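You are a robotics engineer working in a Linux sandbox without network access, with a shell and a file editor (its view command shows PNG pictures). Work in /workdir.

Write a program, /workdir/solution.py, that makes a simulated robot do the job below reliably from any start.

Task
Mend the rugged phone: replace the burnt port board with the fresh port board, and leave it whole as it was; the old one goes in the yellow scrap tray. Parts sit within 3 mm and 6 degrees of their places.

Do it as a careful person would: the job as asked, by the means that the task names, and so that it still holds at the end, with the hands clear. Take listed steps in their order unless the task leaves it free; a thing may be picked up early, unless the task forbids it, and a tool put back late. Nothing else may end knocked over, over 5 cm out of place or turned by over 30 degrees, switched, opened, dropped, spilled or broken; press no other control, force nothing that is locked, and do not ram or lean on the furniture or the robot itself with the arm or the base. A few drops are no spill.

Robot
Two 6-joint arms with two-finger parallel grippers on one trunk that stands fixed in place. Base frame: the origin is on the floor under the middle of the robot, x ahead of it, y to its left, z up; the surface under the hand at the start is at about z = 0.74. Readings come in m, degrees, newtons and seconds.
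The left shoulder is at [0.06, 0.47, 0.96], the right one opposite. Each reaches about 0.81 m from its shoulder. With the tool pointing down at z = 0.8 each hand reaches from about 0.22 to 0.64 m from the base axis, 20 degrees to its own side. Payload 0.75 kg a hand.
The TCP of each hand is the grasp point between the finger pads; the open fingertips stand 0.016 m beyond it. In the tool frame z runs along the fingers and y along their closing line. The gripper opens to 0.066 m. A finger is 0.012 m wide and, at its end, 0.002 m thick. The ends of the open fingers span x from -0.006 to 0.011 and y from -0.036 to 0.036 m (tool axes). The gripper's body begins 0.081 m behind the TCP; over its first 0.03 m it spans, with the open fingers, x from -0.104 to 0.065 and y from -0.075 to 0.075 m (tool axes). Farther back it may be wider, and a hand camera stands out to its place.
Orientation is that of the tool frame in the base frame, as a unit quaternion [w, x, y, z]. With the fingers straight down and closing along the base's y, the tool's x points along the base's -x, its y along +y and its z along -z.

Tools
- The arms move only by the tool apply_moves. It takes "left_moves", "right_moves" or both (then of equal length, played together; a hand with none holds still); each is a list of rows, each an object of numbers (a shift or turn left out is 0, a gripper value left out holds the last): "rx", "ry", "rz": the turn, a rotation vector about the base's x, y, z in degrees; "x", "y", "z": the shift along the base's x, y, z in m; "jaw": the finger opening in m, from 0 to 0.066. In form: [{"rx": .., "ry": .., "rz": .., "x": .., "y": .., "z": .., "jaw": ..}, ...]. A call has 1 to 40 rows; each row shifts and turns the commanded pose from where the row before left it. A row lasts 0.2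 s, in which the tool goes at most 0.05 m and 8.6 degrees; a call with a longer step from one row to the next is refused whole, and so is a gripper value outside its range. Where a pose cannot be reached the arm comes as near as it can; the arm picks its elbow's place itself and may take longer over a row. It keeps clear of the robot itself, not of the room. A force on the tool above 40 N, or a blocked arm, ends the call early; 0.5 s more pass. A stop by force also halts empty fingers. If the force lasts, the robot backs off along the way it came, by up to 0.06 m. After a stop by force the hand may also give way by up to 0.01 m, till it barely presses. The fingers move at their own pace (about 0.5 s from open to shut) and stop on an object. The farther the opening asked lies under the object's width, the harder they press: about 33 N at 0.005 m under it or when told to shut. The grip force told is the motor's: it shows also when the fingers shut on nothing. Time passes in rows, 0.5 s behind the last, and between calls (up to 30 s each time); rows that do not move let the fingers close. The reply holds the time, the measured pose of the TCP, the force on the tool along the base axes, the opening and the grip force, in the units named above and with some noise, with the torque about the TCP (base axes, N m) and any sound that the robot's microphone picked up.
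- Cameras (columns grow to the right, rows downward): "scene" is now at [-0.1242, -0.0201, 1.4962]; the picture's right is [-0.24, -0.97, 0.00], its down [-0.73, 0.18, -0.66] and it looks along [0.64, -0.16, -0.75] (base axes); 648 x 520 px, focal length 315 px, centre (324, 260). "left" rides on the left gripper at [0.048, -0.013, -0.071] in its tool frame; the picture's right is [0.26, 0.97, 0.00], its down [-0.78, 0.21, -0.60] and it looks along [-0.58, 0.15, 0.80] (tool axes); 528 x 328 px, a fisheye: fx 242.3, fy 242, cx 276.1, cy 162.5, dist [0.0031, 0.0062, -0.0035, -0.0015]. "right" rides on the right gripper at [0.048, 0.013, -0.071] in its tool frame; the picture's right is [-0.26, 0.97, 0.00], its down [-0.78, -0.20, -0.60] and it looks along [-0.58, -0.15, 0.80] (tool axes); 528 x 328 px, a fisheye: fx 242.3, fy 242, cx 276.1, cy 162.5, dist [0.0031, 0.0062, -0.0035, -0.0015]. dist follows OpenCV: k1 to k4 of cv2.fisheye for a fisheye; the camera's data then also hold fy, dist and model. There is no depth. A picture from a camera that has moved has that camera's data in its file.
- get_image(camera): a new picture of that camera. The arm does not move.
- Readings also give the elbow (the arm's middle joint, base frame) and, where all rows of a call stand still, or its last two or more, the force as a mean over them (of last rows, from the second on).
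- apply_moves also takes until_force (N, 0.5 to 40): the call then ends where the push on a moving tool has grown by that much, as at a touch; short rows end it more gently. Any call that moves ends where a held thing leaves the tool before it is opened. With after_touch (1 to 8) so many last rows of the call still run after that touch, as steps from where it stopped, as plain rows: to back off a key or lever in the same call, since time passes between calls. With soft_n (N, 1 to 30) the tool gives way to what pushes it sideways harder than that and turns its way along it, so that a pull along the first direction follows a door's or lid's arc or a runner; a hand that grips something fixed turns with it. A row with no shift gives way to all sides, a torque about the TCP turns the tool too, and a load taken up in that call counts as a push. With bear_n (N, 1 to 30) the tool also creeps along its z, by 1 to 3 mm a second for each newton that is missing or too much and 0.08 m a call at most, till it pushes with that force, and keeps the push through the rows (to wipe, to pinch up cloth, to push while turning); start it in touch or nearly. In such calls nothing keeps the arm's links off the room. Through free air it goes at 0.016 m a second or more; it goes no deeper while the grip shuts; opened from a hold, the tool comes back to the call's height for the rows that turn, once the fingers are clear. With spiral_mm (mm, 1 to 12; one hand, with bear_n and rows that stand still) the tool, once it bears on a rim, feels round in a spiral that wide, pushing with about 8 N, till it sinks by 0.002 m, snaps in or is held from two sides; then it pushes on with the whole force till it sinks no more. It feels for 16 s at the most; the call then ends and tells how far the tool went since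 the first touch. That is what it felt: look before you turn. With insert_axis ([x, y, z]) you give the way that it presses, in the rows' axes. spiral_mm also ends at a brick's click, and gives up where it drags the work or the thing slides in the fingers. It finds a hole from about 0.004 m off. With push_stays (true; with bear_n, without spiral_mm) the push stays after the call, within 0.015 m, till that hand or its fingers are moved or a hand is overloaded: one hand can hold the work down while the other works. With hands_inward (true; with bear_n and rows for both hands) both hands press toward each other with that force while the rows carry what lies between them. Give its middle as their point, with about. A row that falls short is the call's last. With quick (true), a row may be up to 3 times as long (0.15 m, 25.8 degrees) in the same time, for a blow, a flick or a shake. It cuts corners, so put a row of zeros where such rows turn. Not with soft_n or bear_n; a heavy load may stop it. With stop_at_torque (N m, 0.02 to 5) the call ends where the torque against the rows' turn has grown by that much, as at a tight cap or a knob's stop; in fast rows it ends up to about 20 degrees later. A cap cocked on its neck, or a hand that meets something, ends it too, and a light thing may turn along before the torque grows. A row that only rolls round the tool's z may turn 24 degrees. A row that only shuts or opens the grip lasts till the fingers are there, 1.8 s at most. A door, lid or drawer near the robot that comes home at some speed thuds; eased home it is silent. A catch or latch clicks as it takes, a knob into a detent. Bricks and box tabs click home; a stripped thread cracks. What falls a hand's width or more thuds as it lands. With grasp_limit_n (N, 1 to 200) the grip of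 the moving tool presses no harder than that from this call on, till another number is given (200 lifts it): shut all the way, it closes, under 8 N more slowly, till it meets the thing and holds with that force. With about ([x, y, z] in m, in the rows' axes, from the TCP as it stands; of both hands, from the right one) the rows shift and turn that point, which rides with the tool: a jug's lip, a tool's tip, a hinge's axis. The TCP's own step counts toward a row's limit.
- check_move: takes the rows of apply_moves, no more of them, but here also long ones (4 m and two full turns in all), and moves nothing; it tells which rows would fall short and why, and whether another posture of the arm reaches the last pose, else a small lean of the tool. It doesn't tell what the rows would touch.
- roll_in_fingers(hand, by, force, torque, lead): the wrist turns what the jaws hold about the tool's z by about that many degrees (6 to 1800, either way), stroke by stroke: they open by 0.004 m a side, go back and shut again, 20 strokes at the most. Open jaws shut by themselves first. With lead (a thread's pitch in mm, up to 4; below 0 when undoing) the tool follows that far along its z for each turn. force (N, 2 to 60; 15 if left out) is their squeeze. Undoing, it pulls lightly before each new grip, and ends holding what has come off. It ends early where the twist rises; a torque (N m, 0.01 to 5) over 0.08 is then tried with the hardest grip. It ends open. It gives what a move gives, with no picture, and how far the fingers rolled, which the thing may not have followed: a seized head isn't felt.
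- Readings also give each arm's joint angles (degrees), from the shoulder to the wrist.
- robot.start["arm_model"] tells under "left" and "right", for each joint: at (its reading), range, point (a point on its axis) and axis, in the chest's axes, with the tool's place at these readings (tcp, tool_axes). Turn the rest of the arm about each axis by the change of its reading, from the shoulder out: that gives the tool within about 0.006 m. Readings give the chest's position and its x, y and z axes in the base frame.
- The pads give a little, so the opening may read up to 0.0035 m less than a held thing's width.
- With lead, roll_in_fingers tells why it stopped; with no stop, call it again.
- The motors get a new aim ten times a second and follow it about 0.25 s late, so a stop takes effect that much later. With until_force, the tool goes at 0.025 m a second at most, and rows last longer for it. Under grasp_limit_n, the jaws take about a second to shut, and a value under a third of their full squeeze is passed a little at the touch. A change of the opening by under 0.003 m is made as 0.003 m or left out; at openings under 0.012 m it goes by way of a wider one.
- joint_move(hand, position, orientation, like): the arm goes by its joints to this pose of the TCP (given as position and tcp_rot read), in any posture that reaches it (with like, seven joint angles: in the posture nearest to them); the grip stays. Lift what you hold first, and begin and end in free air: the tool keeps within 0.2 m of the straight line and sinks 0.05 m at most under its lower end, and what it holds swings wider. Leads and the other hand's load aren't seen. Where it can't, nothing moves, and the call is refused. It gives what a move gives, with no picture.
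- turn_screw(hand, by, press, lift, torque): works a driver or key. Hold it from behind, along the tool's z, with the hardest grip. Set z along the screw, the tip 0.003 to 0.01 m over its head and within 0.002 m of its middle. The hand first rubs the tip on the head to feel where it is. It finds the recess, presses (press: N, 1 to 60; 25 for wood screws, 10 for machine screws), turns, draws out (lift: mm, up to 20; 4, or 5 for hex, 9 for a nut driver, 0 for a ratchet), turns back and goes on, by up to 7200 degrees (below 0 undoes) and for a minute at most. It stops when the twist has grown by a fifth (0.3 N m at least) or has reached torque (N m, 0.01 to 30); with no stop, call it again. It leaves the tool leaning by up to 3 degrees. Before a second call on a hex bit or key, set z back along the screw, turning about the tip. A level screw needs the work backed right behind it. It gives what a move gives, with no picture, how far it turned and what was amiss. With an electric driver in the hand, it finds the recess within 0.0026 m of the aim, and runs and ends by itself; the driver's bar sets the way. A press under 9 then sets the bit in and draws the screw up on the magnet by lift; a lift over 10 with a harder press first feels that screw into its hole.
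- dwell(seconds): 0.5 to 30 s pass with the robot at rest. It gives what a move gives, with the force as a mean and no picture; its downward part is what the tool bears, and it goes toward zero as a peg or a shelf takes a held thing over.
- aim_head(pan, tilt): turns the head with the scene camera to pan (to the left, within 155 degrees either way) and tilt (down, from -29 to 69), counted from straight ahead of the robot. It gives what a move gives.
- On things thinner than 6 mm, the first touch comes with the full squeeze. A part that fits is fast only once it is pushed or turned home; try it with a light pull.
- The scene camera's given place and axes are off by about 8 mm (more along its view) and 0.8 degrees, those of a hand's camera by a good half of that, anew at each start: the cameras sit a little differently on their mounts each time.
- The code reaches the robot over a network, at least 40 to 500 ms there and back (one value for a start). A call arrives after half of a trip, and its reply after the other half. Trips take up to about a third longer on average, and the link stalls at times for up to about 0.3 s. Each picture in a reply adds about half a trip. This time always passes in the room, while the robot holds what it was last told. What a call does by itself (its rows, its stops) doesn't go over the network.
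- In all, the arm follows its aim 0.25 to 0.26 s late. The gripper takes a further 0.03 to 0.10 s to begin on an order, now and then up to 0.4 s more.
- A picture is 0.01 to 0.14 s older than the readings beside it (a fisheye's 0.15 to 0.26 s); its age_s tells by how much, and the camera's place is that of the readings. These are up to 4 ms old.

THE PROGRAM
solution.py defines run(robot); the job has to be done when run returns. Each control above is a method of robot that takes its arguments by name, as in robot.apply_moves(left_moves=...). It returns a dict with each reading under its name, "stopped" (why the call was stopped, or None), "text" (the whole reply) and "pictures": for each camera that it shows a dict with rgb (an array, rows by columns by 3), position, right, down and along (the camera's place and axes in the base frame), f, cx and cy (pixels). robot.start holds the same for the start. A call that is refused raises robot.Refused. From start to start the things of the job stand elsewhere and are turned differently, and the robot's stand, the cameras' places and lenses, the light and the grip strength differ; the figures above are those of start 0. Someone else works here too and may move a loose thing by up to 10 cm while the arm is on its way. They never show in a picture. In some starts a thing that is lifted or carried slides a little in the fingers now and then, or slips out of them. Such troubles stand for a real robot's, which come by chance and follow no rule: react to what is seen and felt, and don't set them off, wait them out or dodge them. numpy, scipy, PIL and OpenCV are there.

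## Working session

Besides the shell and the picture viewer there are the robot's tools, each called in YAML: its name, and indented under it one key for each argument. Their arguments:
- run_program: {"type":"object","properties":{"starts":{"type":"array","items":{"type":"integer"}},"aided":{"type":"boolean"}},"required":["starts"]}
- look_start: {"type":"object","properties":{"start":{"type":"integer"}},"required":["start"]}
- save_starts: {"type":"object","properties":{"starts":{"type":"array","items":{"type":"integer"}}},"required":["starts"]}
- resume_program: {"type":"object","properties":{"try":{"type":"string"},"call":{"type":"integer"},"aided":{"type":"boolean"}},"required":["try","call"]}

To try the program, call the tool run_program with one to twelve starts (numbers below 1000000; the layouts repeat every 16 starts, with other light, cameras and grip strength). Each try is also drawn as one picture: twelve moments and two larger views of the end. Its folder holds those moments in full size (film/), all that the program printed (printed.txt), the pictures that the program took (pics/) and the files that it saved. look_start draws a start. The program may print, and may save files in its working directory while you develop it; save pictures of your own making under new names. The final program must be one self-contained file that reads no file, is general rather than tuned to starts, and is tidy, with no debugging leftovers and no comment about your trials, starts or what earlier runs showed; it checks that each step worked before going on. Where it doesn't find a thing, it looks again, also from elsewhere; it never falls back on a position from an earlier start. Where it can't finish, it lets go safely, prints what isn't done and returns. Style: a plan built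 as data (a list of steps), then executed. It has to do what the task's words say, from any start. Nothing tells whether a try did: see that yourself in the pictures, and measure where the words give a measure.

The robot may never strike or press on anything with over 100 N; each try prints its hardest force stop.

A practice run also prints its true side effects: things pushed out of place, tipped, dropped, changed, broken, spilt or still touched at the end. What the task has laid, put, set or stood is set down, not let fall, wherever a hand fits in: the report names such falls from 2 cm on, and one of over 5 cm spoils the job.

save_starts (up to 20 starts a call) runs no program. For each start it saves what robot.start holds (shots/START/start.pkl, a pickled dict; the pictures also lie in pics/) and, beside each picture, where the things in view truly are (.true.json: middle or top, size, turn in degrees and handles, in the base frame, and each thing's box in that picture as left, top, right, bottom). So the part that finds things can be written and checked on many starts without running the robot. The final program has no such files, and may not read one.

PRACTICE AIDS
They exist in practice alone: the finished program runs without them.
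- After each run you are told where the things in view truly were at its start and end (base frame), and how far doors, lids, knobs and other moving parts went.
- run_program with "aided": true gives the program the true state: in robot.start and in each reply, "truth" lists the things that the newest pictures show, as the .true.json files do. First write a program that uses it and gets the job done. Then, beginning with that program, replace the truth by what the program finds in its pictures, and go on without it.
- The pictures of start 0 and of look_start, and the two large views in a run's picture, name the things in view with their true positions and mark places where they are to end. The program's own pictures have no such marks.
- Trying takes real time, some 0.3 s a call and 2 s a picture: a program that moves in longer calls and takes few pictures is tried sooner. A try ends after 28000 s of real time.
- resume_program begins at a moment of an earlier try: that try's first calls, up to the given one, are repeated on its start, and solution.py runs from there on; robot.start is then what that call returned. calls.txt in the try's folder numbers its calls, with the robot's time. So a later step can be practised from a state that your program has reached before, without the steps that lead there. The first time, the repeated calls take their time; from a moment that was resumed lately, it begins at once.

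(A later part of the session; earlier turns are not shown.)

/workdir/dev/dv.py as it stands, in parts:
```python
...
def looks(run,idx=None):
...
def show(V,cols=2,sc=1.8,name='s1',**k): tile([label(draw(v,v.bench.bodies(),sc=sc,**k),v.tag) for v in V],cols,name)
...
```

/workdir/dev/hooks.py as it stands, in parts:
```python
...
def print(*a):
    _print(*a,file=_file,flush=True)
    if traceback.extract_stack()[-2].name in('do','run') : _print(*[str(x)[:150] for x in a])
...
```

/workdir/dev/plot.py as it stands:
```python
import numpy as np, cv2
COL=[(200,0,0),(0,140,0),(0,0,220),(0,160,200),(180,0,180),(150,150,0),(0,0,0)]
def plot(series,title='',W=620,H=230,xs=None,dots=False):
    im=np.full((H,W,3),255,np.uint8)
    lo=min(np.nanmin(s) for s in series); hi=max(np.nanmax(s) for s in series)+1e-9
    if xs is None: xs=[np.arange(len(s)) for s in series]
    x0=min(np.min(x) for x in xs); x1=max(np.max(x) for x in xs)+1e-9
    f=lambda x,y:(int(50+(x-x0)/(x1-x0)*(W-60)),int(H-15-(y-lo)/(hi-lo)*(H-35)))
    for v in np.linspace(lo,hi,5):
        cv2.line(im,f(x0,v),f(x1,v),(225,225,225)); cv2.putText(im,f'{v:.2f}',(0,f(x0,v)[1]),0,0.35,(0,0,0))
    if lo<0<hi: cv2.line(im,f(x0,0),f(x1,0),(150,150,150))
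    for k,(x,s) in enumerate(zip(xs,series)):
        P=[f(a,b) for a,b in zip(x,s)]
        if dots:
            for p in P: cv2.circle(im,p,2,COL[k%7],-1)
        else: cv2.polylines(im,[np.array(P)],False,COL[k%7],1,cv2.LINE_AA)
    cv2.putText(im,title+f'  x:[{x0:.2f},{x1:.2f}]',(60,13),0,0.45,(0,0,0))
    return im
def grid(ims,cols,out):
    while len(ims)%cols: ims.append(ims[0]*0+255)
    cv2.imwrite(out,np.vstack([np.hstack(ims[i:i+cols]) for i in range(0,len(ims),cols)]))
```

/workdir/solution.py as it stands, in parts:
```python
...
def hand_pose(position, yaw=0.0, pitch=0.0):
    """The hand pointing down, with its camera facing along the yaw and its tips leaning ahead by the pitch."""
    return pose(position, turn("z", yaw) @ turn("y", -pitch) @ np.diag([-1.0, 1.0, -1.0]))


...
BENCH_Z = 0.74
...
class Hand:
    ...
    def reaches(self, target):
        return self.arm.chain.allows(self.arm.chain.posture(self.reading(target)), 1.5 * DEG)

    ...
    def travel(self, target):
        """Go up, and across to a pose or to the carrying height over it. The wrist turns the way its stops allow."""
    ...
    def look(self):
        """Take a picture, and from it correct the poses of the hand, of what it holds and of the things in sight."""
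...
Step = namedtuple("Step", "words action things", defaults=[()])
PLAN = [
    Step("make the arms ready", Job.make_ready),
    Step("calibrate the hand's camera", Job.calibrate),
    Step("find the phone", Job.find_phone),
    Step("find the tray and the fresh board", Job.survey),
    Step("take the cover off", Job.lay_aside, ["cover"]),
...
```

```bash
cd /workdir && cat src/f_hand.py src/g_job.py; cat dev/hooks.py dev/dv.py dev/build.sh
```

```text
# ---------------------------------------------------------------- the hand and its camera

CARRY_Z = BENCH_Z + 45 * MM
WIDE_OPEN = 0.066
IN_FINGERS = spread((2, 0.4, 3), (0.6, 3, 0.6))
SLIDES = lattice(x=(8, 1), z=(8, 1), ry=(12, 3))


class Hand:
    """The right hand in the work frame: the arm's readings, with the correction that the last picture gave."""

    def __init__(self, robot, bench):
        self.robot, self.bench, self.arm = robot, bench, Arm(robot)
        self.mount, self.correction, self.fixed_at = MOUNT, np.zeros(6), self.arm.read
        self.held, self.grip, self.matches = None, None, {}

    @property
    def pose(self):
        return shifted(self.arm.read @ TIPS, self.correction)

    def reading(self, target):
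        return shifted(target, -self.correction) @ inverse(TIPS)

    def reaches(self, target):
        return self.arm.chain.allows(self.arm.chain.posture(self.reading(target)), 1.5 * DEG)

    def holding(self, at):
        """The hand's pose that puts the held part at some pose."""
        return at @ inverse(self.grip)

    def glide(self, target, **options):
        self.arm.glide(self.reading(target), **options)

    def settle(self, target, within, tries, frame=np.eye(4)):
        self.arm.settle(self.reading(target), TIPS @ frame, within, tries)

    def aloft(self, target):
        """A pose raised, if need be, till the fingers and what they hold pass over everything on the bench."""
        points = apply(self.grip, np.vstack(self.held.shape.solids)) if self.held else [(0, 0, 12 * MM)]
        return raised(target, max(CARRY_Z - apply(target, points)[:, 2].min(), 0))

    def rise(self):
        if self.aloft(self.pose)[2, 3] > self.pose[2, 3] + 3 * MM:
            self.glide(self.aloft(self.pose), stride=0.015)

    def travel(self, target):
        """Go up, and across to a pose or to the carrying height over it. The wrist turns the way its stops allow."""
        self.rise()
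        chain, end = self.arm.chain, self.reading(self.aloft(target))
        joints = chain.posture(end)
        if not chain.allows(joints):
            raise Trouble("a pose is out of reach")
        halfway = pose((self.arm.read + end)[:3, 3] / 2, chain.forward((self.arm.joints + joints) / 2)[0][:3, :3])
        self.arm.glide(halfway, end, stride=0.025 if self.held else 0.04)

    def picture(self):
        view = View(self.robot.get_image(camera="right")["pictures"]["right"])
        view.pose = self.pose @ self.mount
        view.hide(Body(Fingers(self.arm.width), self.pose).solids())
        return view

    def calibrate(self, picture):
        """Find how the camera sits on the hand from a picture of the open fingers. Returns whether they showed."""
        view, fingers = View(picture), Body(Fingers(self.arm.width), inverse(MOUNT))
        view.pose = np.eye(4)
        scan(view, [], fingers, lattice((12, 1), (8, 1), (12, 1.5)))
        view.pose, fingers.pose = inverse(fingers.pose), np.eye(4)
        match = fit(view, [], {view: spread(3, 0.5), fingers: FIXED}, (5, 3, 2))[fingers]
        self.mount = view.pose
        return agrees(match, 0.6)

    def look(self):
        """Take a picture, and from it correct the poses of the hand, of what it holds and of the things in sight."""
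        self.feel()
        view = self.picture()
        clear, self.matches = view.clear, {}
        if self.held:
            self.held.pose = self.pose @ self.grip
            self.matches[self.held] = self.follow(view)
            view.hide(self.held.solids())
        self.fix(view, min(np.linalg.norm(gap(self.arm.read, self.fixed_at) / spread(150, 90)), 1.5))
        if self.held:
            self.held.pose = self.pose @ self.grip
        view.clear = clear
        return view

    def fix(self, view, unrest):
        """Fit the camera to those things that lie where they did; the unrest tells how far the hand has come."""
        bodies = self.bench.bodies(self.held)
        before = {thing: thing.pose for thing in [view] + bodies}
        doubt, reach = spread(0.8 + 4 * unrest, 0.35 + 1.4 * unrest), (0.5 + 2.5 * unrest, 0.5)
        marks = bodies
        while marks:
            snap(view, bodies, marks, lattice(rx=reach, ry=reach))
            self.matches.update(fit(view, bodies, {view: doubt, **{b: b.doubt for b in marks}}, priors=before))
            stray = [body for body in marks if self.matches[body].count >= 12 and not agrees(self.matches[body], 0.4)]
            if not stray and any(agrees(self.matches[body]) for body in marks):
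                self.correction = gap(view.pose @ inverse(self.mount), self.arm.read @ TIPS)
                self.fixed_at = self.arm.read
                return
            for thing, at in before.items():
                thing.pose = at
            marks = [body for body in marks if stray and body not in stray]

    def follow(self, view):
        """Note where the held part has slid to, if the picture shows that it has. Returns its match."""
        held, bodies, axes = self.held, self.bench.bodies(), self.grip[:3, :3]
        kept, edges = held.pose, Edges(view, held, bodies)
        match = fit(view, bodies, {held: FIXED}, (2,))[held]
        scan(view, bodies, held, (SLIDES.reshape(-1, 3) @ axes).reshape(-1, 6))
        doubt = (IN_FINGERS.reshape(2, 3) @ abs(axes)).ravel()
        slid = fit(view, bodies, {held: doubt}, (4, 2, 2), {held: kept})[held]
        moves = abs(((view.project(apply(held.pose, edges.points)) - edges.pixels) * edges.normals).sum(1))
        if agrees(slid, max(match.share + 0.04, 0.45)) and (moves > 1.5).mean() > 0.1:
            self.grip, match = inverse(self.pose) @ held.pose, slid
        held.pose = self.pose @ self.grip
        return match

    def hold(self, body):
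        self.held, self.grip = body, inverse(self.pose) @ body.pose

    def feel(self):
        """Check that the fingers still hold their part."""
        if self.held and self.arm.width < PARTS[self.held.name].width - 4 * MM:
            name, self.held.pose, self.held = self.held.name, self.pose @ self.grip, None
            self.bench.lose(name)
            raise Trouble(f"the {name} slipped out of the fingers")

    def let_go(self, at):
        """Open the fingers, and take the part to come to rest at some pose."""
        body, self.held = self.held, None
        body.pose, body.doubt = at, FLAT
        self.arm.jaws(PARTS[body.name].opening)


# ---------------------------------------------------------------- the job

ATTEMPTS = 5
HOVER = 1.3 * MM
PRESS_FORCES = (22, 29)


class Job:
    """The steps of the plan. Each checks its own result, raises Trouble if that is wrong, and can be tried again."""

    def __init__(self, robot):
        self.robot, self.bench = robot, Bench()
        self.hand = Hand(robot, self.bench)
        self.arm = self.hand.arm

    # ---- finding things

    def make_ready(self):
        """Move the left hand out of the way, and learn how the right one's camera sits."""
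        aside = max(0.27 - self.robot.start["left_position"][1], 0)
        self.robot.apply_moves(left_moves=[{"y": aside / 8}] * 8)
        self.arm.anchor()
        self.arm.jaws(WIDE_OPEN)

    def calibrate(self):
        for back in (0, 0.04, 0.04):
            self.hand.glide(shifted(self.hand.pose, np.array([-back, back, 0])))
            if self.hand.calibrate(self.robot.get_image(camera="right")["pictures"]["right"]):
                return
        raise Trouble("the fingers don't show in the hand's camera")

    def find_phone(self):
        """Find the phone with the head's camera, and then fix the hand against it with its own."""
        for aim in (None, (-15, 55), (-40, 50), (15, 50)):
            if aim:
                self.robot.aim_head(pan=aim[0], tilt=aim[1])
            self.scene = View(self.robot.get_image(camera="scene")["pictures"]["scene"])
            at = self.bench.match_phone(self.scene, (0.5, -0.1), 0.45, 3 * MM)
            if at is not None:
                break
        else:
            raise Trouble("the phone can't be found")
        holder = flat_pose(*at[:2, 3], BENCH_Z, yaw_of(at))
        for offset in ((-0.13, 0, 0.22), (-0.1, -0.03, 0.19), (-0.16, 0.03, 0.19)):
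            self.hand.travel(hand_pose(holder[:3, 3] + offset))
            view = self.hand.picture()
            at = self.bench.match_phone(view, holder[:2, 3], 0.22, 2 * MM)
            self.bench.put_phone(holder)
            if at is not None:
                view.pose = holder @ inverse(at) @ view.pose
                self.hand.fix(view, 1.5)
                return
        raise Trouble("the phone doesn't show in the hand's camera")

    def survey(self):
        """Find the things round the phone, and the bare places between them."""
        view = self.hand.look()
        for name in ("tray", "board rest", "fresh board"):
            self.bench.locate(view, name)
        self.find("tray")
        self.find("fresh board")
        bodies, view = self.bench.bodies(), self.scene
        fit(view, bodies, {view: spread(15, 1.5), **dict.fromkeys(bodies, FIXED)}, (4, 3, 2))
        self.bench.map_clutter(view)

    def lookouts(self, name):
        """Poses from which to seek a thing: round where it was last seen, and then over the whole bench."""
        last, middle = self.bench.last_seen.get(name, self.bench.middle - (0.1, 0)), self.bench.middle
        places = [(last, 0.08 if self.hand.held else 0.15, yaw) for yaw in (0, 60, -50)]
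        places += [(middle + offset, 0.2, 0) for offset in ((-0.1, 0), (0, 0), (-0.1, 0.1), (0.08, -0.08), (0, -0.1))]
        poses = [flat_pose(*xy, BENCH_Z, yaw) @ hand_pose((-0.07, 0, height)) for xy, height, yaw in places]
        return [at for at in poses if self.hand.reaches(at)]

    def find(self, name):
        """The body of a thing; if its place isn't known, it is sought from one lookout after another."""
        for lookout in self.lookouts(name):
            if name in self.bench.things:
                break
            if not self.hand.held:
                self.arm.jaws(WIDE_OPEN)
            self.hand.travel(lookout)
            view = self.hand.look()
            rest = self.bench.things.get("board rest")
            if name == "fresh board" and not (rest and agrees(self.hand.matches[rest])):
                self.bench.things.pop("board rest", None)
                self.bench.locate(view, "board rest")
            self.bench.locate(view, name)
        if name not in self.bench.things:
            raise Trouble(f"the {name} can't be found")
        return self.bench.things[name]

    def sight(self, body):
        """Look, and make sure that a thing still lies where it did."""
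        view = self.hand.look()
        if not agrees(self.hand.matches[body], 0.6) and not agrees(self.bench.refit(view, body)):
            self.bench.lose(body.name)
            raise Trouble(f"the {body.name} isn't where it was")

    # ---- taking and setting down

    def clipped(self):
        """Whether the cover is fast on the phone, going by the last sound of its clips."""
        return (["snap"] + [sound for sound in self.arm.heard if sound in ("pop", "snap")])[-1] == "snap"

    def take(self, name):
        """Grip a part and lift it to the carrying height."""
        hand, spec = self.hand, PARTS[name]
        if hand.held:
            return
        body = self.find(name)
        clear = body.shape.size[2] - spec.grasp[2, 3]
        hand.travel(raised(body.pose @ spec.grasp, clear + 25 * MM))
        self.arm.jaws(spec.opening)
        self.sight(body)
        hand.glide(raised(body.pose @ spec.grasp, clear + 6 * MM), stride=0.02)
        for height, within in ((clear + 5 * MM, spread((1.2, 1.2, 2), 1.5)), (0, spread((1, 1, 0.7), 1.5))):
            self.sight(body)
            if not height:
                hand.glide(body.pose @ spec.grasp)
                self.sight(body)
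            hand.settle(raised(body.pose @ spec.grasp, height), within, 12)
        self.arm.jaws(0)
        if abs(self.arm.width - spec.width) > 2 * MM:
            raise Trouble(f"the fingers missed the {name}")
        self.sight(body)
        hand.hold(body)
        gripped = hand.pose
        if name == "cover" and self.clipped():
            self.unclip()
        hand.glide(raised(gripped, 14 * MM), stride=0.005, free=False)
        hand.look()
        hand.rise()

    def unclip(self):
        """Twist the phone against its holder, so that it stays down, and pull at the cover till it pops off."""
        arm, start, twisted = self.arm, self.arm.read[2, 3], 0
        for pulls in range(30):
            more = np.clip((0.72 + arm.twist) / 0.17, 0, min(1.5, 10 - twisted))
            arm.push(np.array([0, 0, 2.5 * MM * (pulls >= 2), 0, 0, more * DEG]), rows=2)
            twisted += more
            if not self.clipped():
                return arm.anchor()
            if arm.read[2, 3] > start + 5 * MM:
                break
        arm.anchor()
        self.hand.glide(raised(self.hand.pose, start - arm.read[2, 3]), stride=0.003, free=False)
        self.hand.let_go(self.bench.seat("cover"))
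        raise Trouble("the cover didn't come off")

    def set_down(self, at):
        """Lower the held part to a pose, let go and draw the hand up."""
        hand, body = self.hand, self.hand.held
        hand.glide(hand.holding(raised(at, 7 * MM)), stride=0.015)
        hand.look()
        hand.glide(hand.holding(at), free=False)
        hand.look()
        hand.let_go(flat_pose(*body.pose[:2, 3], at[2, 3], yaw_of(body.pose)))
        hand.rise()
        self.sight(body)

    def lay_aside(self, name):
        """Take a part and lay it on a bare place of the bench."""
        hand = self.hand
        self.take(name)
        spot = next((at for at in self.bench.free_spots(name) if hand.reaches(hand.holding(at))), None)
        if spot is None:
            raise Trouble(f"there is no room for the {name}")
        hand.travel(hand.holding(spot))
        hand.look()
        self.set_down(spot)

    def scrap(self, name):
        """Take a part and lay it in the middle of the tray."""
        hand = self.hand
        self.take(name)
        tray = self.find("tray")
        middle = lambda: flat_pose(*tray.pose[:2, 3], BENCH_Z + 4 * MM, (yaw_of(tray.pose) + 70) % 180 - 70)
        hand.travel(hand.holding(middle()))
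        self.sight(tray)
        self.set_down(middle())
        self.sight(tray)
        if (abs(apply(inverse(tray.pose), self.bench.things[name].pose[:3, 3])) > (0.035, 0.03, 0.012)).any():
            raise Trouble(f"the {name} isn't in the tray")

    def put_in(self, name):
        """Take a part, bring it just over the ribs of its seat in the phone and let it sink in."""
        hand, spec = self.hand, PARTS[name]
        self.take(name)
        body = hand.held
        over = lambda height: raised(self.bench.seat(name), spec.ribs + height)
        corner = np.linalg.norm(body.shape.size[:2])
        within = np.r_[np.minimum(spec.leeway[:2] / 3, 0.7 * MM), 1.1 * MM, 1.3 * DEG, 1.3 * DEG, 0.4 * MM / corner]
< truncated lines 330-357 >
... if self.clipped():
                break
            self.arm.jaws(0)
            cover = self.bench.things["cover"]
            for height in (12 * MM, 4 * MM):
                hand.glide(cover.pose @ hand_pose((0, 0, cover.shape.size[2] + height), 90), stride=0.015)
                hand.look()
            self.arm.press(force)
        if not self.clipped():
            raise Trouble("the cover didn't snap home")

    def withdraw(self):
        self.hand.rise()
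        self.arm.jaws(WIDE_OPEN)
        self.hand.glide(raised(self.hand.pose, max(BENCH_Z + 0.16 - self.hand.pose[2, 3], 0)))

    # ---- when something goes wrong

    def recover(self):
        """Bring the hand up into free air, opened unless it holds its part."""
        self.arm.anchor()
        if not self.hand.held and self.arm.width < WIDE_OPEN - 8 * MM:
            self.arm.jaws(self.arm.width + 8 * MM)
        self.hand.rise()

    def attempt(self, *actions):
        """Do some actions in turn. Returns what went wrong, or None."""
        try:
            for action in actions:
                action()
        except (Trouble, self.robot.Refused) as trouble:
            try:
                self.hand.feel()
            except Trouble as slip:
                return slip
            return trouble
        return None

    def do(self, step):
        """Carry out a step, trying again after a trouble. Returns whether it is done."""
        for _ in range(ATTEMPTS):
            trouble = self.attempt(lambda: step.action(self, *step.things))
            if not trouble:
                return True
            print(f"{step.words}: {trouble}")
            self.attempt(self.recover)
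        return False

    def give_up(self):
        """Lay down what the hand holds, on a bare place or else where it is, and clear away."""
        if self.hand.held:
            self.attempt(lambda: self.lay_aside(self.hand.held.name))
        if self.hand.held:
            body = self.hand.held
            self.attempt(self.recover, lambda: self.set_down(
                flat_pose(*body.pose[:2, 3], self.bench.level_under(body), yaw_of(body.pose))))
        self.attempt(self.recover, self.withdraw)


# ---------------------------------------------------------------- the plan

Step = namedtuple("Step", "words action things", defaults=[()])

PLAN = [
    Step("make the arms ready", Job.make_ready),
    Step("calibrate the hand's camera", Job.calibrate),
    Step("find the phone", Job.find_phone),
    Step("find the tray and the fresh board", Job.survey),
    Step("take the cover off", Job.lay_aside, ["cover"]),
    Step("take the battery out", Job.lay_aside, ["battery"]),
    Step("take the speaker out", Job.lay_aside, ["speaker"]),
    Step("put the burnt board in the tray", Job.scrap, ["burnt board"]),
    Step("put the fresh board in", Job.put_in, ["fresh board"]),
    Step("put the speaker back", Job.put_in, ["speaker"]),
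    Step("put the battery back", Job.put_in, ["battery"]),
    Step("press the cover home", Job.close_up),
    Step("draw the hand away", Job.withdraw),
]


def run(robot):
    job = Job(robot)
    for index, step in enumerate(PLAN):
        if not job.do(step):
            job.give_up()
            print("Not done: " + "; ".join(left.words for left in PLAN[index:]) + ".")
            return
    print("The phone is mended, and the burnt board lies in the tray.")


# ---- dev hooks
import pickle, time, traceback
np.set_printoptions(precision=2, suppress=True, linewidth=220)
LOG=[]; SET=[]; JOB=[]
_print=print; _file=open('log.txt','w')
def print(*a):
    _print(*a,file=_file,flush=True)
    if traceback.extract_stack()[-2].name in('do','run') : _print(*[str(x)[:150] for x in a])
def mm(t): return as_step(t)/spread(1,1)
KEY={'fresh board':'fresh port board','burnt board':'burnt port board','speaker':'speaker module','battery':'large battery','cover':'orange back cover','phone':'rugged phone','tray':'yellow scrap tray','board rest':'board rest'}
def _wrap(cls,name,f):
    old=getattr(cls,name); setattr(cls,name,lambda self,*a,**k: f(old,self,*a,**k))
class Spy:
    def __init__(s,r): s.r=r; s.last=None; s.truth=None; s.calls=0
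    def __getattr__(s,n):
        f=getattr(s.r,n)
        if n in('start','Refused'): return f
        def g(**k):
            s.calls+=1; out=f(**k)
            if n=='get_image': s.last=out['pictures'][k['camera']]; s.truth=out.get('truth')
            for l in out.get('text','').splitlines():
                if l.startswith('heard'): print('      ',l)
            if out.get('stopped'): print('       STOP',out['stopped'])
            return out
        return g
def _look(old,h):
    c=h.correction; g=h.grip; t=time.process_time(); v=old(h); T=h.bench.things; ph=inverse(T['phone'].pose)
    who=[f.name for f in traceback.extract_stack()[:-2] if f.name not in('<lambda>','_look','look','sight','attempt','do','_do','run','<module>')][-1]
    print(f'{h.arm.time:5.0f} #{h.robot.calls} L{len(LOG)} {who} tips',mm(ph@h.pose)[:3].round(1),'dc',((h.correction-c)/spread(1,1)).round(1),' '.join(f'{b.name[:4]}:{m.share:.2f}/{m.count}' for b,m in h.matches.items() if m.count>=12))
    if h.held: print('        ','SLID' if g is not h.grip else 'held',mm(inverse(h.grip))[:3].round(1),'at',mm(ph@h.held.pose).round(1),'w',h.arm.width,[(t['centre'],t['yaw'],t['tilt']) for t in h.robot.truth or [] if t['name']==KEY[h.held.name]] or '')
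    record(h,v,who); return v
def record(h,v,tag):
    pic=dict(h.robot.last); pic['rgb']=cv2.imencode('.png',pic['rgb'])[1]
    LOG.append(dict(tag=tag,call=h.robot.calls,pic=pic,pose=v.pose,truth=h.robot.truth,things={n:(b.pose.copy(),b.doubt) for n,b in h.bench.things.items()},read=h.arm.read,width=h.arm.width,mount=h.mount,correction=h.correction,held=h.held and h.held.name,grip=h.grip,heard=list(h.arm.heard),middle=h.bench.middle,last_seen=dict(h.bench.last_seen)))
_wrap(Hand,'look',_look)
def _settle(old,a,target,frame,within,tries):
    SET.clear(); SET.append((target,frame)); old(a,target,frame,within,tries)
    if len(SET)>1: print('         settle',' '.join(SET[1:]),'->',(gap(target@frame,a.read@frame)/spread(1,1)).round(1))
    SET.clear()
_wrap(Arm,'settle',_settle)
def _mv(tag):
    def f(old,a,*args):
        if SET: SET.append(tag+'%.1f,%.1f,%.1f,%.1f'%tuple((gap(SET[0][0]@SET[0][1],a.read@SET[0][1])/spread(1,1))[[0,1,2,5]]))
        old(a,*args)
    return f
_wrap(Arm,'hop',_mv('H')); _wrap(Arm,'trim',_mv(''))
def _push(old,a,step,rows=1):
    old(a,step,rows)
    if not SET: print('         push',(np.asarray(step)[[2,5]]/(MM,DEG)).round(1),'read',(a.read[:3,3]/MM).round(1),'twist',a.twist,'w',a.width)
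_wrap(Arm,'push',_push)
def _do(old,j,step):
    print(f'== {step.words} (t={j.arm.time:.0f}, call {j.robot.calls})'); return old(j,step)
_wrap(Job,'do',_do)
def _refit(old,b,view,body):
    m=old(b,view,body); print('         refit',body.name,f'{m.share:.2f}/{m.count}','askew' if body.doubt is ASKEW else '',mm(inverse(b.things['phone'].pose)@body.pose).round(1)); return m
_wrap(Bench,'refit',_refit)
def _locate(old,b,view,name):
    r=old(b,view,name); print('      locate',name,r and mm(b.things[name].pose).round(1)); return r
_wrap(Bench,'locate',_locate)
def _letgo(old,h,at):
    if h.held: print('         RELEASE',h.held.name,(gap(h.held.pose,at)/spread(1,1)).round(2))
    old(h,at)
_wrap(Hand,'let_go',_letgo)
def _cal(old,h,p):
    r=old(h,p); print('      mount',r,(gap(h.mount,MOUNT)/spread(1,1)).round(1)); return r
_wrap(Hand,'calibrate',_cal)
def _mp(old,b,view,*a):
    r=old(b,view,*a); print('      match_phone',None if r is None else mm(r).round(1)); return r
_wrap(Bench,'match_phone',_mp)
def _init(old,j,robot): old(j,robot); JOB.append(j)
_wrap(Job,'__init__',_init)
_run=run
def save():
    j=JOB[0]; pickle.dump(dict(looks=LOG,clearance=j.bench.clearance,model=j.robot.start['arm_model'],scene=getattr(j,'scene',None) and j.scene.pose),open('looks.pkl','wb'))
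def resume(robot,run,index):
    D=pickle.load(open(f'/workdir/runs/{run}/looks.pkl','rb')); L=D['looks'][index]; robot.start['arm_model']=D['model']
    j=Job(Spy(robot)); b,h=j.bench,j.hand; b.clearance,b.middle,b.last_seen=D['clearance'],L['middle'],L['last_seen']
    for n,(at,d) in L['things'].items(): b.put(n,at,d)
    h.mount,h.correction,j.arm.heard=L['mount'],L['correction'],L['heard']
    if L['held']: h.held,h.grip=b.things[L['held']],L['grip']
    j.arm.anchor(); return j
def run(robot):
    try: _run(Spy(robot))
    finally: save()
import sys,pickle,glob,time; sys.path.insert(0,'/workdir/dev')
from plot import *
for f in ('a_geom','b_model','c_vision','d_arm','e_bench','f_hand'): exec(open(f'/workdir/src/{f}.py').read())
np.set_printoptions(precision=3, suppress=True, linewidth=170)
def draw(view,bodies,sc=2,crop=None,dots=True,gamma=1.0,flip=True):
    im=(255*(view.rgb[...,::-1]/255.)**gamma).astype(np.uint8)
    im=cv2.resize(im,None,fx=sc,fy=sc,interpolation=cv2.INTER_CUBIC)
    if dots:
      for b in bodies:
        e=Edges(view,b,bodies); e.find(view,2); er=e.errors(view,b)
        for p,w,r in zip(e.pixels,e.weights,er):
            cv2.circle(im,tuple((((p+0.5)*sc-0.5)*16).round().astype(int)),14,(0,255,0) if w>0 and abs(r)<0.7 else (0,255,255) if w>0 and abs(r)<1.2 else (255,0,255),-1,cv2.LINE_AA,4)
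    if crop is not None:
        x0,y0,x1,y1=[int(c*sc) for c in crop]; im=im[y0:y1,x0:x1]
    return np.ascontiguousarray(im[::-1,::-1]) if flip else im
def ortho(view,T,xr,yr,z,res=0.15,gamma=1.0,step=10):
    xs=np.arange(xr[0],xr[1],res); ys=np.arange(yr[1],yr[0],-res)
    X,Y=np.meshgrid(xs,ys); P=apply(T,np.stack([X,Y,X*0+z],-1)*MM)
    im=sample(view.rgb,view.project(P),cv2.INTER_CUBIC)[...,::-1]
    im=np.ascontiguousarray((255*(im/255.)**gamma).astype(np.uint8))
    for x in range(int(np.ceil(xr[0]/step))*step,int(xr[1]),step):
        u=int(round((x-xr[0])/res)); cv2.putText(im,str(x),(u+2,12),0,0.4,(0,255,255)); cv2.line(im,(u,0),(u,8),(0,255,255))
        for y in range(int(np.ceil(yr[0]/step))*step,int(yr[1]),step):
            v=int(round((yr[1]-y)/res)); cv2.putText(im,str(y),(2,v-2),0,0.4,(0,255,255)); cv2.drawMarker(im,(u,v),(0,255,255),0,5)
    return im
def logviews(path):
    out=[]; last=None
    for tag,r,c in pickle.load(open(path,'rb')):
        if 'right_position' in r: last=r
        if 'pictures' in r and 'right' in r['pictures'] and 'right_position' not in r:
            v=View(r['pictures']['right']); v.read=last; v.tag=tag; v.truth=r.get('truth'); out.append(v)
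    return out
from scipy.optimize import least_squares
def bundle(V,build,P,free,reaches=(8,5,3,2,2),verbose=True):
    """build(P,counts)-> {name:(blocks)}; each view has .scene(P)-> list of (name,pose). Fits P[free] and camera poses."""
    for reach in reaches:
        S={n:Shape(b) for n,b in build(P).items()}
        obs=[]
        for v in V:
            names=[n for n,_ in v.scene(P)]; B=[Body(S[n],T) for n,T in v.scene(P)]
            if not getattr(v,'fixed',False): fit(v,B,{v:spread(20,6)},(reach,))
            o=[]
            for b in B:
                e=Edges(v,b,B); e.find(v,reach); o.append(e)
            obs.append(o)
        def res(P,poses):
            S2={n:Shape(b,counts=S[n].counts) for n,b in build(P).items()}
            out=[]
            for v,o,T in zip(V,obs,poses):
                Ti=inverse(T)
                out.append(np.concatenate([((v.pixels(apply(Ti@Tb,S2[n].points[e.index]))-e.targets)*e.normals).sum(1) for (n,Tb),e in zip(v.scene(P),o)]))
            return out
        w0=[np.concatenate([e.weights for e in o]) for o in obs]
        for width in (reach,reach/2,max(reach/3,.7),max(reach/4,.5)):
            poses=[v.pose for v in V]; r0=res(P,poses); JP=[]
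            for k in free:
                Q=dict(P); Q[k]+=0.01; JP.append([(a-b)/0.01 for a,b in zip(res(Q,poses),r0)])
            JC=[]
            for k in range(6):
                d=np.zeros(6); d[k]=1e-5; JC.append([(a-b)/1e-5 for a,b in zip(res(P,[T@nudge(d) for T in poses]),r0)])
            n=len(free); N=n+6*len(V); H=np.diag(np.r_[np.full(n,0.3),np.tile(spread(20,6)**-2.,len(V))]); g=np.zeros(N)
            for i,v in enumerate(V):
                J=np.array([j[i] for j in JP]+[j[i]*(0 if getattr(v,'fixed',False) else 1) for j in JC]).T; w=w0[i]/(1+(r0[i]/width)**2)**2; ix=np.r_[np.arange(n),n+6*i+np.arange(6)]
                H[np.ix_(ix,ix)]+=J.T@(J*w[:,None]); g[ix]+=J.T@(w*r0[i])
            d=-np.linalg.solve(H,g)
            for k,x in zip(free,d): P[k]+=x
            for i,v in enumerate(V): v.pose=v.pose@nudge(d[n+6*i:n+6*i+6])
        r=np.concatenate(r0); w=np.concatenate(w0)>0
        if verbose: print('reach',reach,'median',np.median(abs(r[w])).round(3),'inl',((abs(r)<0.7)&w).mean().round(3))
    sd=np.sqrt(np.diag(np.linalg.inv(H)))
    print(', '.join(f'{k}={P[k]:.2f}±{s:.2f}' for k,s in zip(free,sd)))
    return P
def bodies_of(v,build,P):
    S={n:Shape(b) for n,b in build(P).items()}; return [Body(S[n],T) for n,T in v.scene(P)]
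def zoom(rgb,box,sc,gamma=0.5,step=20):
    x0,y0,x1,y1=box
    im=(255*(rgb[y0:y1,x0:x1,::-1]/255.)**gamma).astype(np.uint8); im=cv2.resize(im,None,fx=sc,fy=sc,interpolation=cv2.INTER_CUBIC)
    for x in range(-(-x0//step)*step,x1,step):
        u=int((x-x0+0.5)*sc); cv2.putText(im,str(x),(u+2,12),0,0.4,(0,255,255))
        for y in range(-(-y0//step)*step,y1,step):
            v=int((y-y0+0.5)*sc); cv2.putText(im,str(y),(2,v-2),0,0.4,(0,255,255)); cv2.drawMarker(im,(u,v),(0,255,255),0,5)
    return im
SH={n:Shape(b) for n,b in SHAPES.items()}
def looks(run,idx=None):
    out=[]; D=pickle.load(open(glob.glob(f'/workdir/runs/{run}_*/looks.pkl')[0] if len(run)<=3 else f'/workdir/runs/{run}/looks.pkl','rb'))
    for i,L in enumerate(D['looks']):
        if idx is not None and i not in idx and i-len(D['looks']) not in idx: continue
        pic=dict(L['pic']); pic['rgb']=cv2.imdecode(pic['rgb'],1)
        v=View(pic); v.pose=L['pose']; v.L=L; v.D=D; v.tag=f"{run} L{i} {L['tag']}"; v.i=i
        v.hand=shifted(L['read']@TIPS,L['correction']); v.hide(Body(Fingers(L['width']),v.hand).solids())
        b=v.bench=Bench(); b.clearance,b.middle=D['clearance'],L['middle']
        for n,(at,d) in L['things'].items(): b.put(n,at,d)
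        out.append(v)
    return out
def show(V,cols=2,sc=1.8,name='s1',**k): tile([label(draw(v,v.bench.bodies(),sc=sc,**k),v.tag) for v in V],cols,name)
def tile(ims,cols,name='s1'):
    H=max(i.shape[0] for i in ims); W=max(i.shape[1] for i in ims)
    ims=[cv2.copyMakeBorder(i,0,H-i.shape[0],0,W-i.shape[1],0) for i in ims]
    while len(ims)%cols: ims.append(ims[0]*0)
    cv2.imwrite(f'/workdir/pics/{name}.png',np.vstack([np.hstack(ims[i:i+cols]) for i in range(0,len(ims),cols)]))
def label(im,t): cv2.putText(im,str(t),(4,16),0,0.55,(255,255,0),1); return im
#!/bin/bash
# build.sh [extra files...]
cd /workdir; cat src/[a-g]_*.py "$@" > solution.py; python3 -m py_compile solution.py && wc -l solution.py
```

```bash
cd /workdir && sed -n 185,232p src/g_job.py; ls runs | tail -8; ls runs/028_start0; ls shots | head -30; ls dev; grep -n "def likeness" -A45 runs/028_start0/solution.py
```

```text
            raise Trouble(f"the {name} isn't in the tray")

    def put_in(self, name):
        """Take a part, bring it just over the ribs of its seat in the phone and let it sink in."""
        hand, spec = self.hand, PARTS[name]
        self.take(name)
        body = hand.held
        over = lambda height: raised(self.bench.seat(name), spec.ribs + height)
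        corner = np.linalg.norm(body.shape.size[:2])
        within = np.r_[np.minimum(spec.leeway[:2] / 3, 0.7 * MM), 1.1 * MM, 1.3 * DEG, 1.3 * DEG, 0.4 * MM / corner]
        hand.travel(hand.holding(over(0)))
        hand.look()
        hand.glide(hand.holding(over(HOVER + 1.5 * MM) @ pose((0, 1.5 * MM * (name == "cover"), 0))), stride=0.01)
        for slack in np.linspace(1.25, 2, 9):
            hand.look()
            if (abs(gap(over(HOVER), body.pose)) < within * slack).all():
                break
            hand.settle(hand.holding(over(HOVER)), within * slack / 1.25, 14, hand.grip)
        else:
            raise Trouble(f"the {name} doesn't come to rest over its seat")
        hand.let_go(self.bench.seat(name))
        hand.rise()
        self.check_seated(name)

    def check_seated(self, name):
        body = self.find(name)
        match = self.bench.refit(self.hand.look(), body)
        if not agrees(match):
            self.bench.lose(name)
        if not agrees(match) or (abs(as_step(inverse(self.bench.seat(name)) @ body.pose)) > PARTS[name].leeway).any():
            raise Trouble(f"the {name} isn't in its seat")

    def close_up(self):
        """Lay the cover on, and press it by its handle till it snaps home."""
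        hand = self.hand
        self.put_in("cover")
        for force in PRESS_FORCES:
            if self.clipped():
                break
            self.arm.jaws(0)
            cover = self.bench.things["cover"]
            for height in (12 * MM, 4 * MM):
                hand.glide(cover.pose @ hand_pose((0, 0, cover.shape.size[2] + height), 90), stride=0.015)
                hand.look()
            self.arm.press(force)
        if not self.clipped():
            raise Trouble("the cover didn't snap home")

024_start0
025_start0
026_start0
027_start0
028_start0
028_start11
028_start3
028_start7
calls.txt
film
film.png
looks.pkl
pics
printed.txt
solution.py
0
1
10
11
12
13
14
15
2
3
4
5
6
7
8
9
build.sh
dv.py
e1.py
e10.py
e11.py
e12.py
e13.py
e14.py
e15.py
e16.py
e17.py
e18.py
e19.py
e2.py
e20.py
e21.py
e22.py
e3.py
e4.py
e5.py
e6.py
e7.py
e8.py
e9.py
fake.py
hooks.py
hx.py
plot.py
sheet.py
show.sh
vis0.py
xlib.py
xv.py
510:def likeness(view, bodies, middle, reach, cell):
511-    """Poses on the bench, best first and with their scores, at which the picture resembles a group of bodies."""
512-    def tones(colours):
513-        return (np.log(colours) @ COLOUR_WEIGHT).astype(np.float32)
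514-
515-    frame = bodies[0].pose
516-    places = grid(*bodies[0].shape.size[:2] + 3 * cell, cell)
517-    heights, colours = from_above(bodies, apply(frame, places.reshape(-1, 3)))
518-    pattern = cv2.GaussianBlur(tones(colours + DARK_LEVEL).reshape(places.shape), (0, 0), 0.8)
519-    level = BENCH_Z + heights[heights > BENCH_Z].mean() - frame[2, 3]
520-    area, found = grid(reach, reach, cell), []
521-    pixels = view.project(area + (*middle, level))
522-    seen = view.sees(pixels)
523-    if not seen.any():
524-        return []
525-    plan = tones(sample(view.colour, pixels) + 1e-3)
526-    plan[~seen] = np.median(plan[seen], axis=0)
527-    plan -= np.median(plan[seen], axis=0)
528-    for yaw in range(-180, 180, 6):
529-        turning = cv2.getRotationMatrix2D((len(plan) // 2,) * 2, yaw, 1)
530-        turned = cv2.warpAffine(plan, turning, plan.shape[:2])
531-        scores = cv2.matchTemplate(turned, pattern, cv2.TM_CCOEFF_NORMED)
532-        contrast = cv2.matchTemplate(turned, pattern, cv2.TM_CCOEFF) / (pattern.var((0, 1)).sum() * heights.size)
533-        scores *= np.clip(contrast / 0.6, 0, 1)
534-        for _ in range(3):
535-            _, score, _, (column, row) = cv2.minMaxLoc(scores)
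536-            cv2.circle(scores, (column, row), min(pattern.shape[:2]) // 2, 0, -1)
537-            place = area[row + pattern.shape[0] // 2, column + pattern.shape[1] // 2]
538-            found.append((score, flat_pose(*middle, BENCH_Z, yaw) @ pose(place)))
539-    best = []
540-    for score, at in sorted(found, key=lambda entry: -entry[0]):
541-        steps = [gap(at, other) for _, other in best]
542-        if len(best) < 6 and all(np.linalg.norm(step[:2]) > 15 * MM or abs(step[5]) > 45 * DEG for step in steps):
543-            best.append((score, at))
544-    return best
545-
546-
547-# ---------------------------------------------------------------- the arm
548-
549-JOINTS = [0, 1, 3, 4, 5, 6]
550-PLAY = np.array([0.3, 0.8, 0.3, 0.18, 0.1, 0.25]) * DEG
551-SAG = np.array([0.0, 2.3, 1.3, 0.0, 0.0, 0.0]) * DEG
552-SHOULDER_MOST = 66.0 * DEG
553-ELBOW_LEAST = 28.0 * DEG
554-STILL = {"x": 0.0}
555-ROW_KEYS = ("x", "y", "z", "rx", "ry", "rz")
```

```bash
cd /workdir && sed -n 510,545p runs/028_start0/solution.py > /tmp/ncc.py && cat > /tmp/x.py <<'EOF'
def gather(job):
    h=job.hand; m=job.bench.middle
    for off,yaw,pitch in (((-0.2,0.02,0.2),0,0),((-0.24,0.02,0.17),0,0),((-0.17,0.0,0.2),0,-12),((-0.22,0.05,0.12),0,0)):
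        at=hand_pose(np.r_[m,BENCH_Z]+off,yaw,pitch)
        if h.reaches(at):
            h.travel(at); h.look()
        else: print('unreachable',off)
PLAN[3:]=[Step('gather',gather)]
EOF
dev/build.sh /tmp/ncc.py dev/hooks.py /tmp/x.py
```

```text
1464 solution.py
```

run_program:
  starts: [16,17,18,19,20,21,22,23]
  aided: true

```text
start 16: the program ran to its end; ended at 21 s after 16 calls; force stops 0; side effects: none; picture: runs/029_start16/film.png
truly, at the start (base frame, m): fresh port board middle [0.36, -0.071, 0.756], turned -150.0 degrees; orange back cover middle [0.5, -0.116, 0.768], turned 180.0 degrees; yellow scrap tray top [0.35, -0.205, 0.744], turned -180.0 degrees; yellow scrap tray middle [0.35, -0.205, 0.752], turned -180.0 degrees; rugged phone middle [0.5, -0.135, 0.759], turned 180.0 degrees; leaflet middle [0.529, -0.468, 0.873], turned 174.0 degrees; board rest middle [0.36, -0.071, 0.746], turned -150.0 degrees
truly, at the end (base frame, m): fresh port board middle [0.36, -0.071, 0.756], turned -150.0 degrees; orange back cover middle [0.5, -0.116, 0.768], turned 180.0 degrees; yellow scrap tray top [0.35, -0.205, 0.744], turned -180.0 degrees; board rest middle [0.36, -0.071, 0.746], turned -150.0 degrees; yellow scrap tray middle [0.35, -0.205, 0.752], turned -180.0 degrees; rugged phone middle [0.5, -0.135, 0.759], turned 180.0 degrees
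The phone is mended, and the burnt board lies in the tray.

start 17: the program ran to its end; ended at 21 s after 16 calls; force stops 0; side effects: none; picture: runs/029_start17/film.png
truly, at the start (base frame, m): fresh port board middle [0.348, -0.057, 0.756], turned 169.0 degrees; orange back cover middle [0.5, -0.116, 0.768], turned 180.0 degrees; yellow scrap tray top [0.37, -0.181, 0.744], turned 174.0 degrees; leaflet middle [0.505, -0.464, 0.873], turned -175.0 degrees; board rest middle [0.348, -0.057, 0.746], turned 169.0 degrees; yellow scrap tray middle [0.37, -0.181, 0.752], turned 174.0 degrees; rugged phone middle [0.5, -0.135, 0.759], turned 180.0 degrees
truly, at the end (base frame, m): fresh port board middle [0.348, -0.057, 0.756], turned 169.0 degrees; orange back cover middle [0.5, -0.116, 0.768], turned 180.0 degrees; yellow scrap tray top [0.37, -0.181, 0.744], turned 174.0 degrees; board rest middle [0.348, -0.057, 0.746], turned 169.0 degrees; yellow scrap tray middle [0.37, -0.181, 0.752], turned 174.0 degrees; rugged phone middle [0.5, -0.135, 0.759], turned 180.0 degrees; leaflet middle [0.505, -0.464, 0.873], turned -175.0 degrees
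The phone is mended, and the burnt board lies in the tray.

start 18: the program ran to its end; ended at 24 s after 16 calls; force stops 0; side effects: none; picture: runs/029_start18/film.png
truly, at the start (base frame, m): fresh port board middle [0.354, -0.047, 0.756], turned -153.0 degrees; orange back cover middle [0.5, -0.116, 0.768], turned 180.0 degrees; yellow scrap tray top [0.357, -0.163, 0.744], turned -176.0 degrees; board rest middle [0.354, -0.047, 0.746], turned -153.0 degrees; yellow scrap tray middle [0.357, -0.163, 0.752], turned -176.0 degrees; rugged phone middle [0.5, -0.135, 0.759], turned 180.0 degrees; leaflet middle [0.527, -0.493, 0.873], turned -174.0 degrees
truly, at the end (base frame, m): fresh port board middle [0.354, -0.047, 0.756], turned -153.0 degrees; orange back cover middle [0.5, -0.116, 0.768], turned 180.0 degrees; yellow scrap tray top [0.357, -0.163, 0.744], turned -176.0 degrees; board rest middle [0.354, -0.047, 0.746], turned -153.0 degrees; yellow scrap tray middle [0.357, -0.163, 0.752], turned -176.0 degrees; rugged phone middle [0.5, -0.135, 0.759], turned 180.0 degrees
The phone is mended, and the burnt board lies in the tray.

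start 19: the program ran to its end; ended at 24 s after 16 calls; force stops 0; side effects: none; picture: runs/029_start19/film.png
truly, at the start (base frame, m): fresh port board middle [0.418, -0.067, 0.756], turned 163.0 degrees; orange back cover middle [0.55, -0.166, 0.768], turned 180.0 degrees; yellow scrap tray top [0.4, -0.255, 0.744], turned -180.0 degrees; board rest middle [0.418, -0.067, 0.746], turned 163.0 degrees; yellow scrap tray middle [0.4, -0.255, 0.752], turned -180.0 degrees; rugged phone middle [0.55, -0.185, 0.759], turned 180.0 degrees; leaflet middle [0.571, -0.526, 0.873], turned -172.0 degrees
truly, at the end (base frame, m): fresh port board middle [0.418, -0.067, 0.756], turned 163.0 degrees; orange back cover middle [0.55, -0.166, 0.768], turned 180.0 degrees; yellow scrap tray top [0.4, -0.255, 0.744], turned -180.0 degrees; board rest middle [0.418, -0.067, 0.746], turned 163.0 degrees; yellow scrap tray middle [0.4, -0.255, 0.752], turned -180.0 degrees; rugged phone middle [0.55, -0.185, 0.759], turned 180.0 degrees
The phone is mended, and the burnt board lies in the tray.

start 20: the program ran to its end; ended at 27 s after 16 calls; force stops 0; side effects: none; picture: runs/029_start20/film.png
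truly, at the start (base frame, m): fresh port board middle [0.337, -0.024, 0.756], turned 173.0 degrees; orange back cover middle [0.5, -0.116, 0.768], turned 180.0 degrees; yellow scrap tray top [0.35, -0.205, 0.744], turned -180.0 degrees; board rest middle [0.337, -0.024, 0.746], turned 173.0 degrees; rugged phone middle [0.5, -0.135, 0.759], turned 180.0 degrees; yellow scrap tray middle [0.35, -0.205, 0.752], turned -180.0 degrees; leaflet middle [0.515, -0.484, 0.873], turned 176.0 degrees
truly, at the end (base frame, m): fresh port board middle [0.337, -0.024, 0.756], turned 173.0 degrees; orange back cover middle [0.5, -0.116, 0.768], turned 180.0 degrees; yellow scrap tray top [0.35, -0.205, 0.744], turned -180.0 degrees; board rest middle [0.337, -0.024, 0.746], turned 173.0 degrees; yellow scrap tray middle [0.35, -0.205, 0.752], turned -180.0 degrees; rugged phone middle [0.5, -0.135, 0.759], turned 180.0 degrees
The phone is mended, and the burnt board lies in the tray.

start 21: the program ran to its end; ended at 22 s after 16 calls; force stops 0; side effects: none; picture: runs/029_start21/film.png
truly, at the start (base frame, m): fresh port board middle [0.331, -0.048, 0.756], turned -148.0 degrees; orange back cover middle [0.5, -0.116, 0.768], turned -180.0 degrees; yellow scrap tray top [0.35, -0.205, 0.744], turned -180.0 degrees; board rest middle [0.331, -0.048, 0.746], turned -148.0 degrees; yellow scrap tray middle [0.35, -0.205, 0.752], turned -180.0 degrees; rugged phone middle [0.5, -0.135, 0.759], turned -180.0 degrees; leaflet middle [0.523, -0.489, 0.873], turned -179.0 degrees
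truly, at the end (base frame, m): fresh port board middle [0.331, -0.048, 0.756], turned -148.0 degrees; orange back cover middle [0.5, -0.116, 0.768], turned -180.0 degrees; yellow scrap tray top [0.35, -0.205, 0.744], turned -180.0 degrees; board rest middle [0.331, -0.048, 0.746], turned -148.0 degrees; yellow scrap tray middle [0.35, -0.205, 0.752], turned -180.0 degrees; rugged phone middle [0.5, -0.135, 0.759], turned -180.0 degrees
The phone is mended, and the burnt board lies in the tray.

start 22: the program ran to its end; ended at 23 s after 16 calls; force stops 0; side effects: none; picture: runs/029_start22/film.png
truly, at the start (base frame, m): fresh port board middle [0.357, -0.029, 0.756], turned -152.0 degrees; orange back cover middle [0.5, -0.116, 0.768], turned 180.0 degrees; yellow scrap tray top [0.35, -0.205, 0.744], turned -180.0 degrees; leaflet middle [0.492, -0.447, 0.873], turned -180.0 degrees; yellow scrap tray middle [0.35, -0.205, 0.752], turned -180.0 degrees; rugged phone middle [0.5, -0.135, 0.759], turned 180.0 degrees; board rest middle [0.357, -0.029, 0.746], turned -152.0 degrees
truly, at the end (base frame, m): fresh port board middle [0.357, -0.029, 0.756], turned -152.0 degrees; orange back cover middle [0.5, -0.116, 0.768], turned 180.0 degrees; yellow scrap tray top [0.35, -0.205, 0.744], turned -180.0 degrees; board rest middle [0.357, -0.029, 0.746], turned -152.0 degrees; yellow scrap tray middle [0.35, -0.205, 0.752], turned -180.0 degrees; rugged phone middle [0.5, -0.135, 0.759], turned 180.0 degrees; leaflet middle [0.492, -0.447, 0.873], turned -180.0 degrees
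The phone is mended, and the burnt board lies in the tray.

start 23: the program ran to its end; ended at 22 s after 16 calls; force stops 0; side effects: none; picture: runs/029_start23/film.png
truly, at the start (base frame, m): fresh port board middle [0.329, -0.042, 0.756], turned -175.0 degrees; orange back cover middle [0.5, -0.116, 0.768], turned 180.0 degrees; yellow scrap tray top [0.35, -0.205, 0.744], turned -180.0 degrees; yellow scrap tray middle [0.35, -0.205, 0.752], turned -180.0 degrees; rugged phone middle [0.5, -0.135, 0.759], turned 180.0 degrees; board rest middle [0.329, -0.042, 0.746], turned -175.0 degrees; leaflet middle [0.536, -0.478, 0.873], turned 173.0 degrees
truly, at the end (base frame, m): fresh port board middle [0.329, -0.042, 0.756], turned -175.0 degrees; orange back cover middle [0.5, -0.116, 0.768], turned 180.0 degrees; yellow scrap tray top [0.35, -0.205, 0.744], turned -180.0 degrees; board rest middle [0.329, -0.042, 0.746], turned -175.0 degrees; yellow scrap tray middle [0.35, -0.205, 0.752], turned -180.0 degrees; rugged phone middle [0.5, -0.135, 0.759], turned 180.0 degrees
The phone is mended, and the burnt board lies in the tray.
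```

```bash
cd /workdir && cat > /tmp/a.py <<'EOF'
exec(open('dev/dv.py').read())
V=looks('029_start16')+looks('029_start19')+looks('029_start20')
print(len(V))
show(V,cols=4,sc=0.95,dots=False)
EOF
python3 /tmp/a.py; cat runs/029_start19/log.txt
```

```text
12
== make the arms ready (t=0, call 0)
== calibrate the hand's camera (t=4, call 3)
      mount True [ 5.3  0.5 -7.5 -0.3  0.3  0.4]
== find the phone (t=6, call 5)
      match_phone [ 561.3 -181.4  735.6    0.     0.1   -0.3]
      match_phone [ 553.  -192.7  739.5   -2.    -0.3    2.1]
== gather (t=11, call 8)
   15 #10 L0 gather tips [-201.    17.3  190.7] dc [ 0.1  0.1  0.7 -0.1  0.5 -0.1] hold:0.97/370 phon:0.94/324 cove:0.97/353
   17 #12 L1 gather tips [-241.    17.   159.8] dc [-0.5  0.4  0.5  0.1  0.2 -0.3] hold:0.96/359 phon:0.87/321 cove:0.97/354
   20 #14 L2 gather tips [-170.6   -4.5  190. ] dc [ 0.9  0.2 -0.7 -0.2 -0.6  0.2] hold:0.82/391 phon:0.94/335 cove:0.99/353
   23 #16 L3 gather tips [-224.8   43.8  109.6] dc [-0.1 -0.8  0.5  0.1  0.6 -0.4] hold:0.95/349 phon:0.84/304 cove:0.95/362
The phone is mended, and the burnt board lies in the tray.
```

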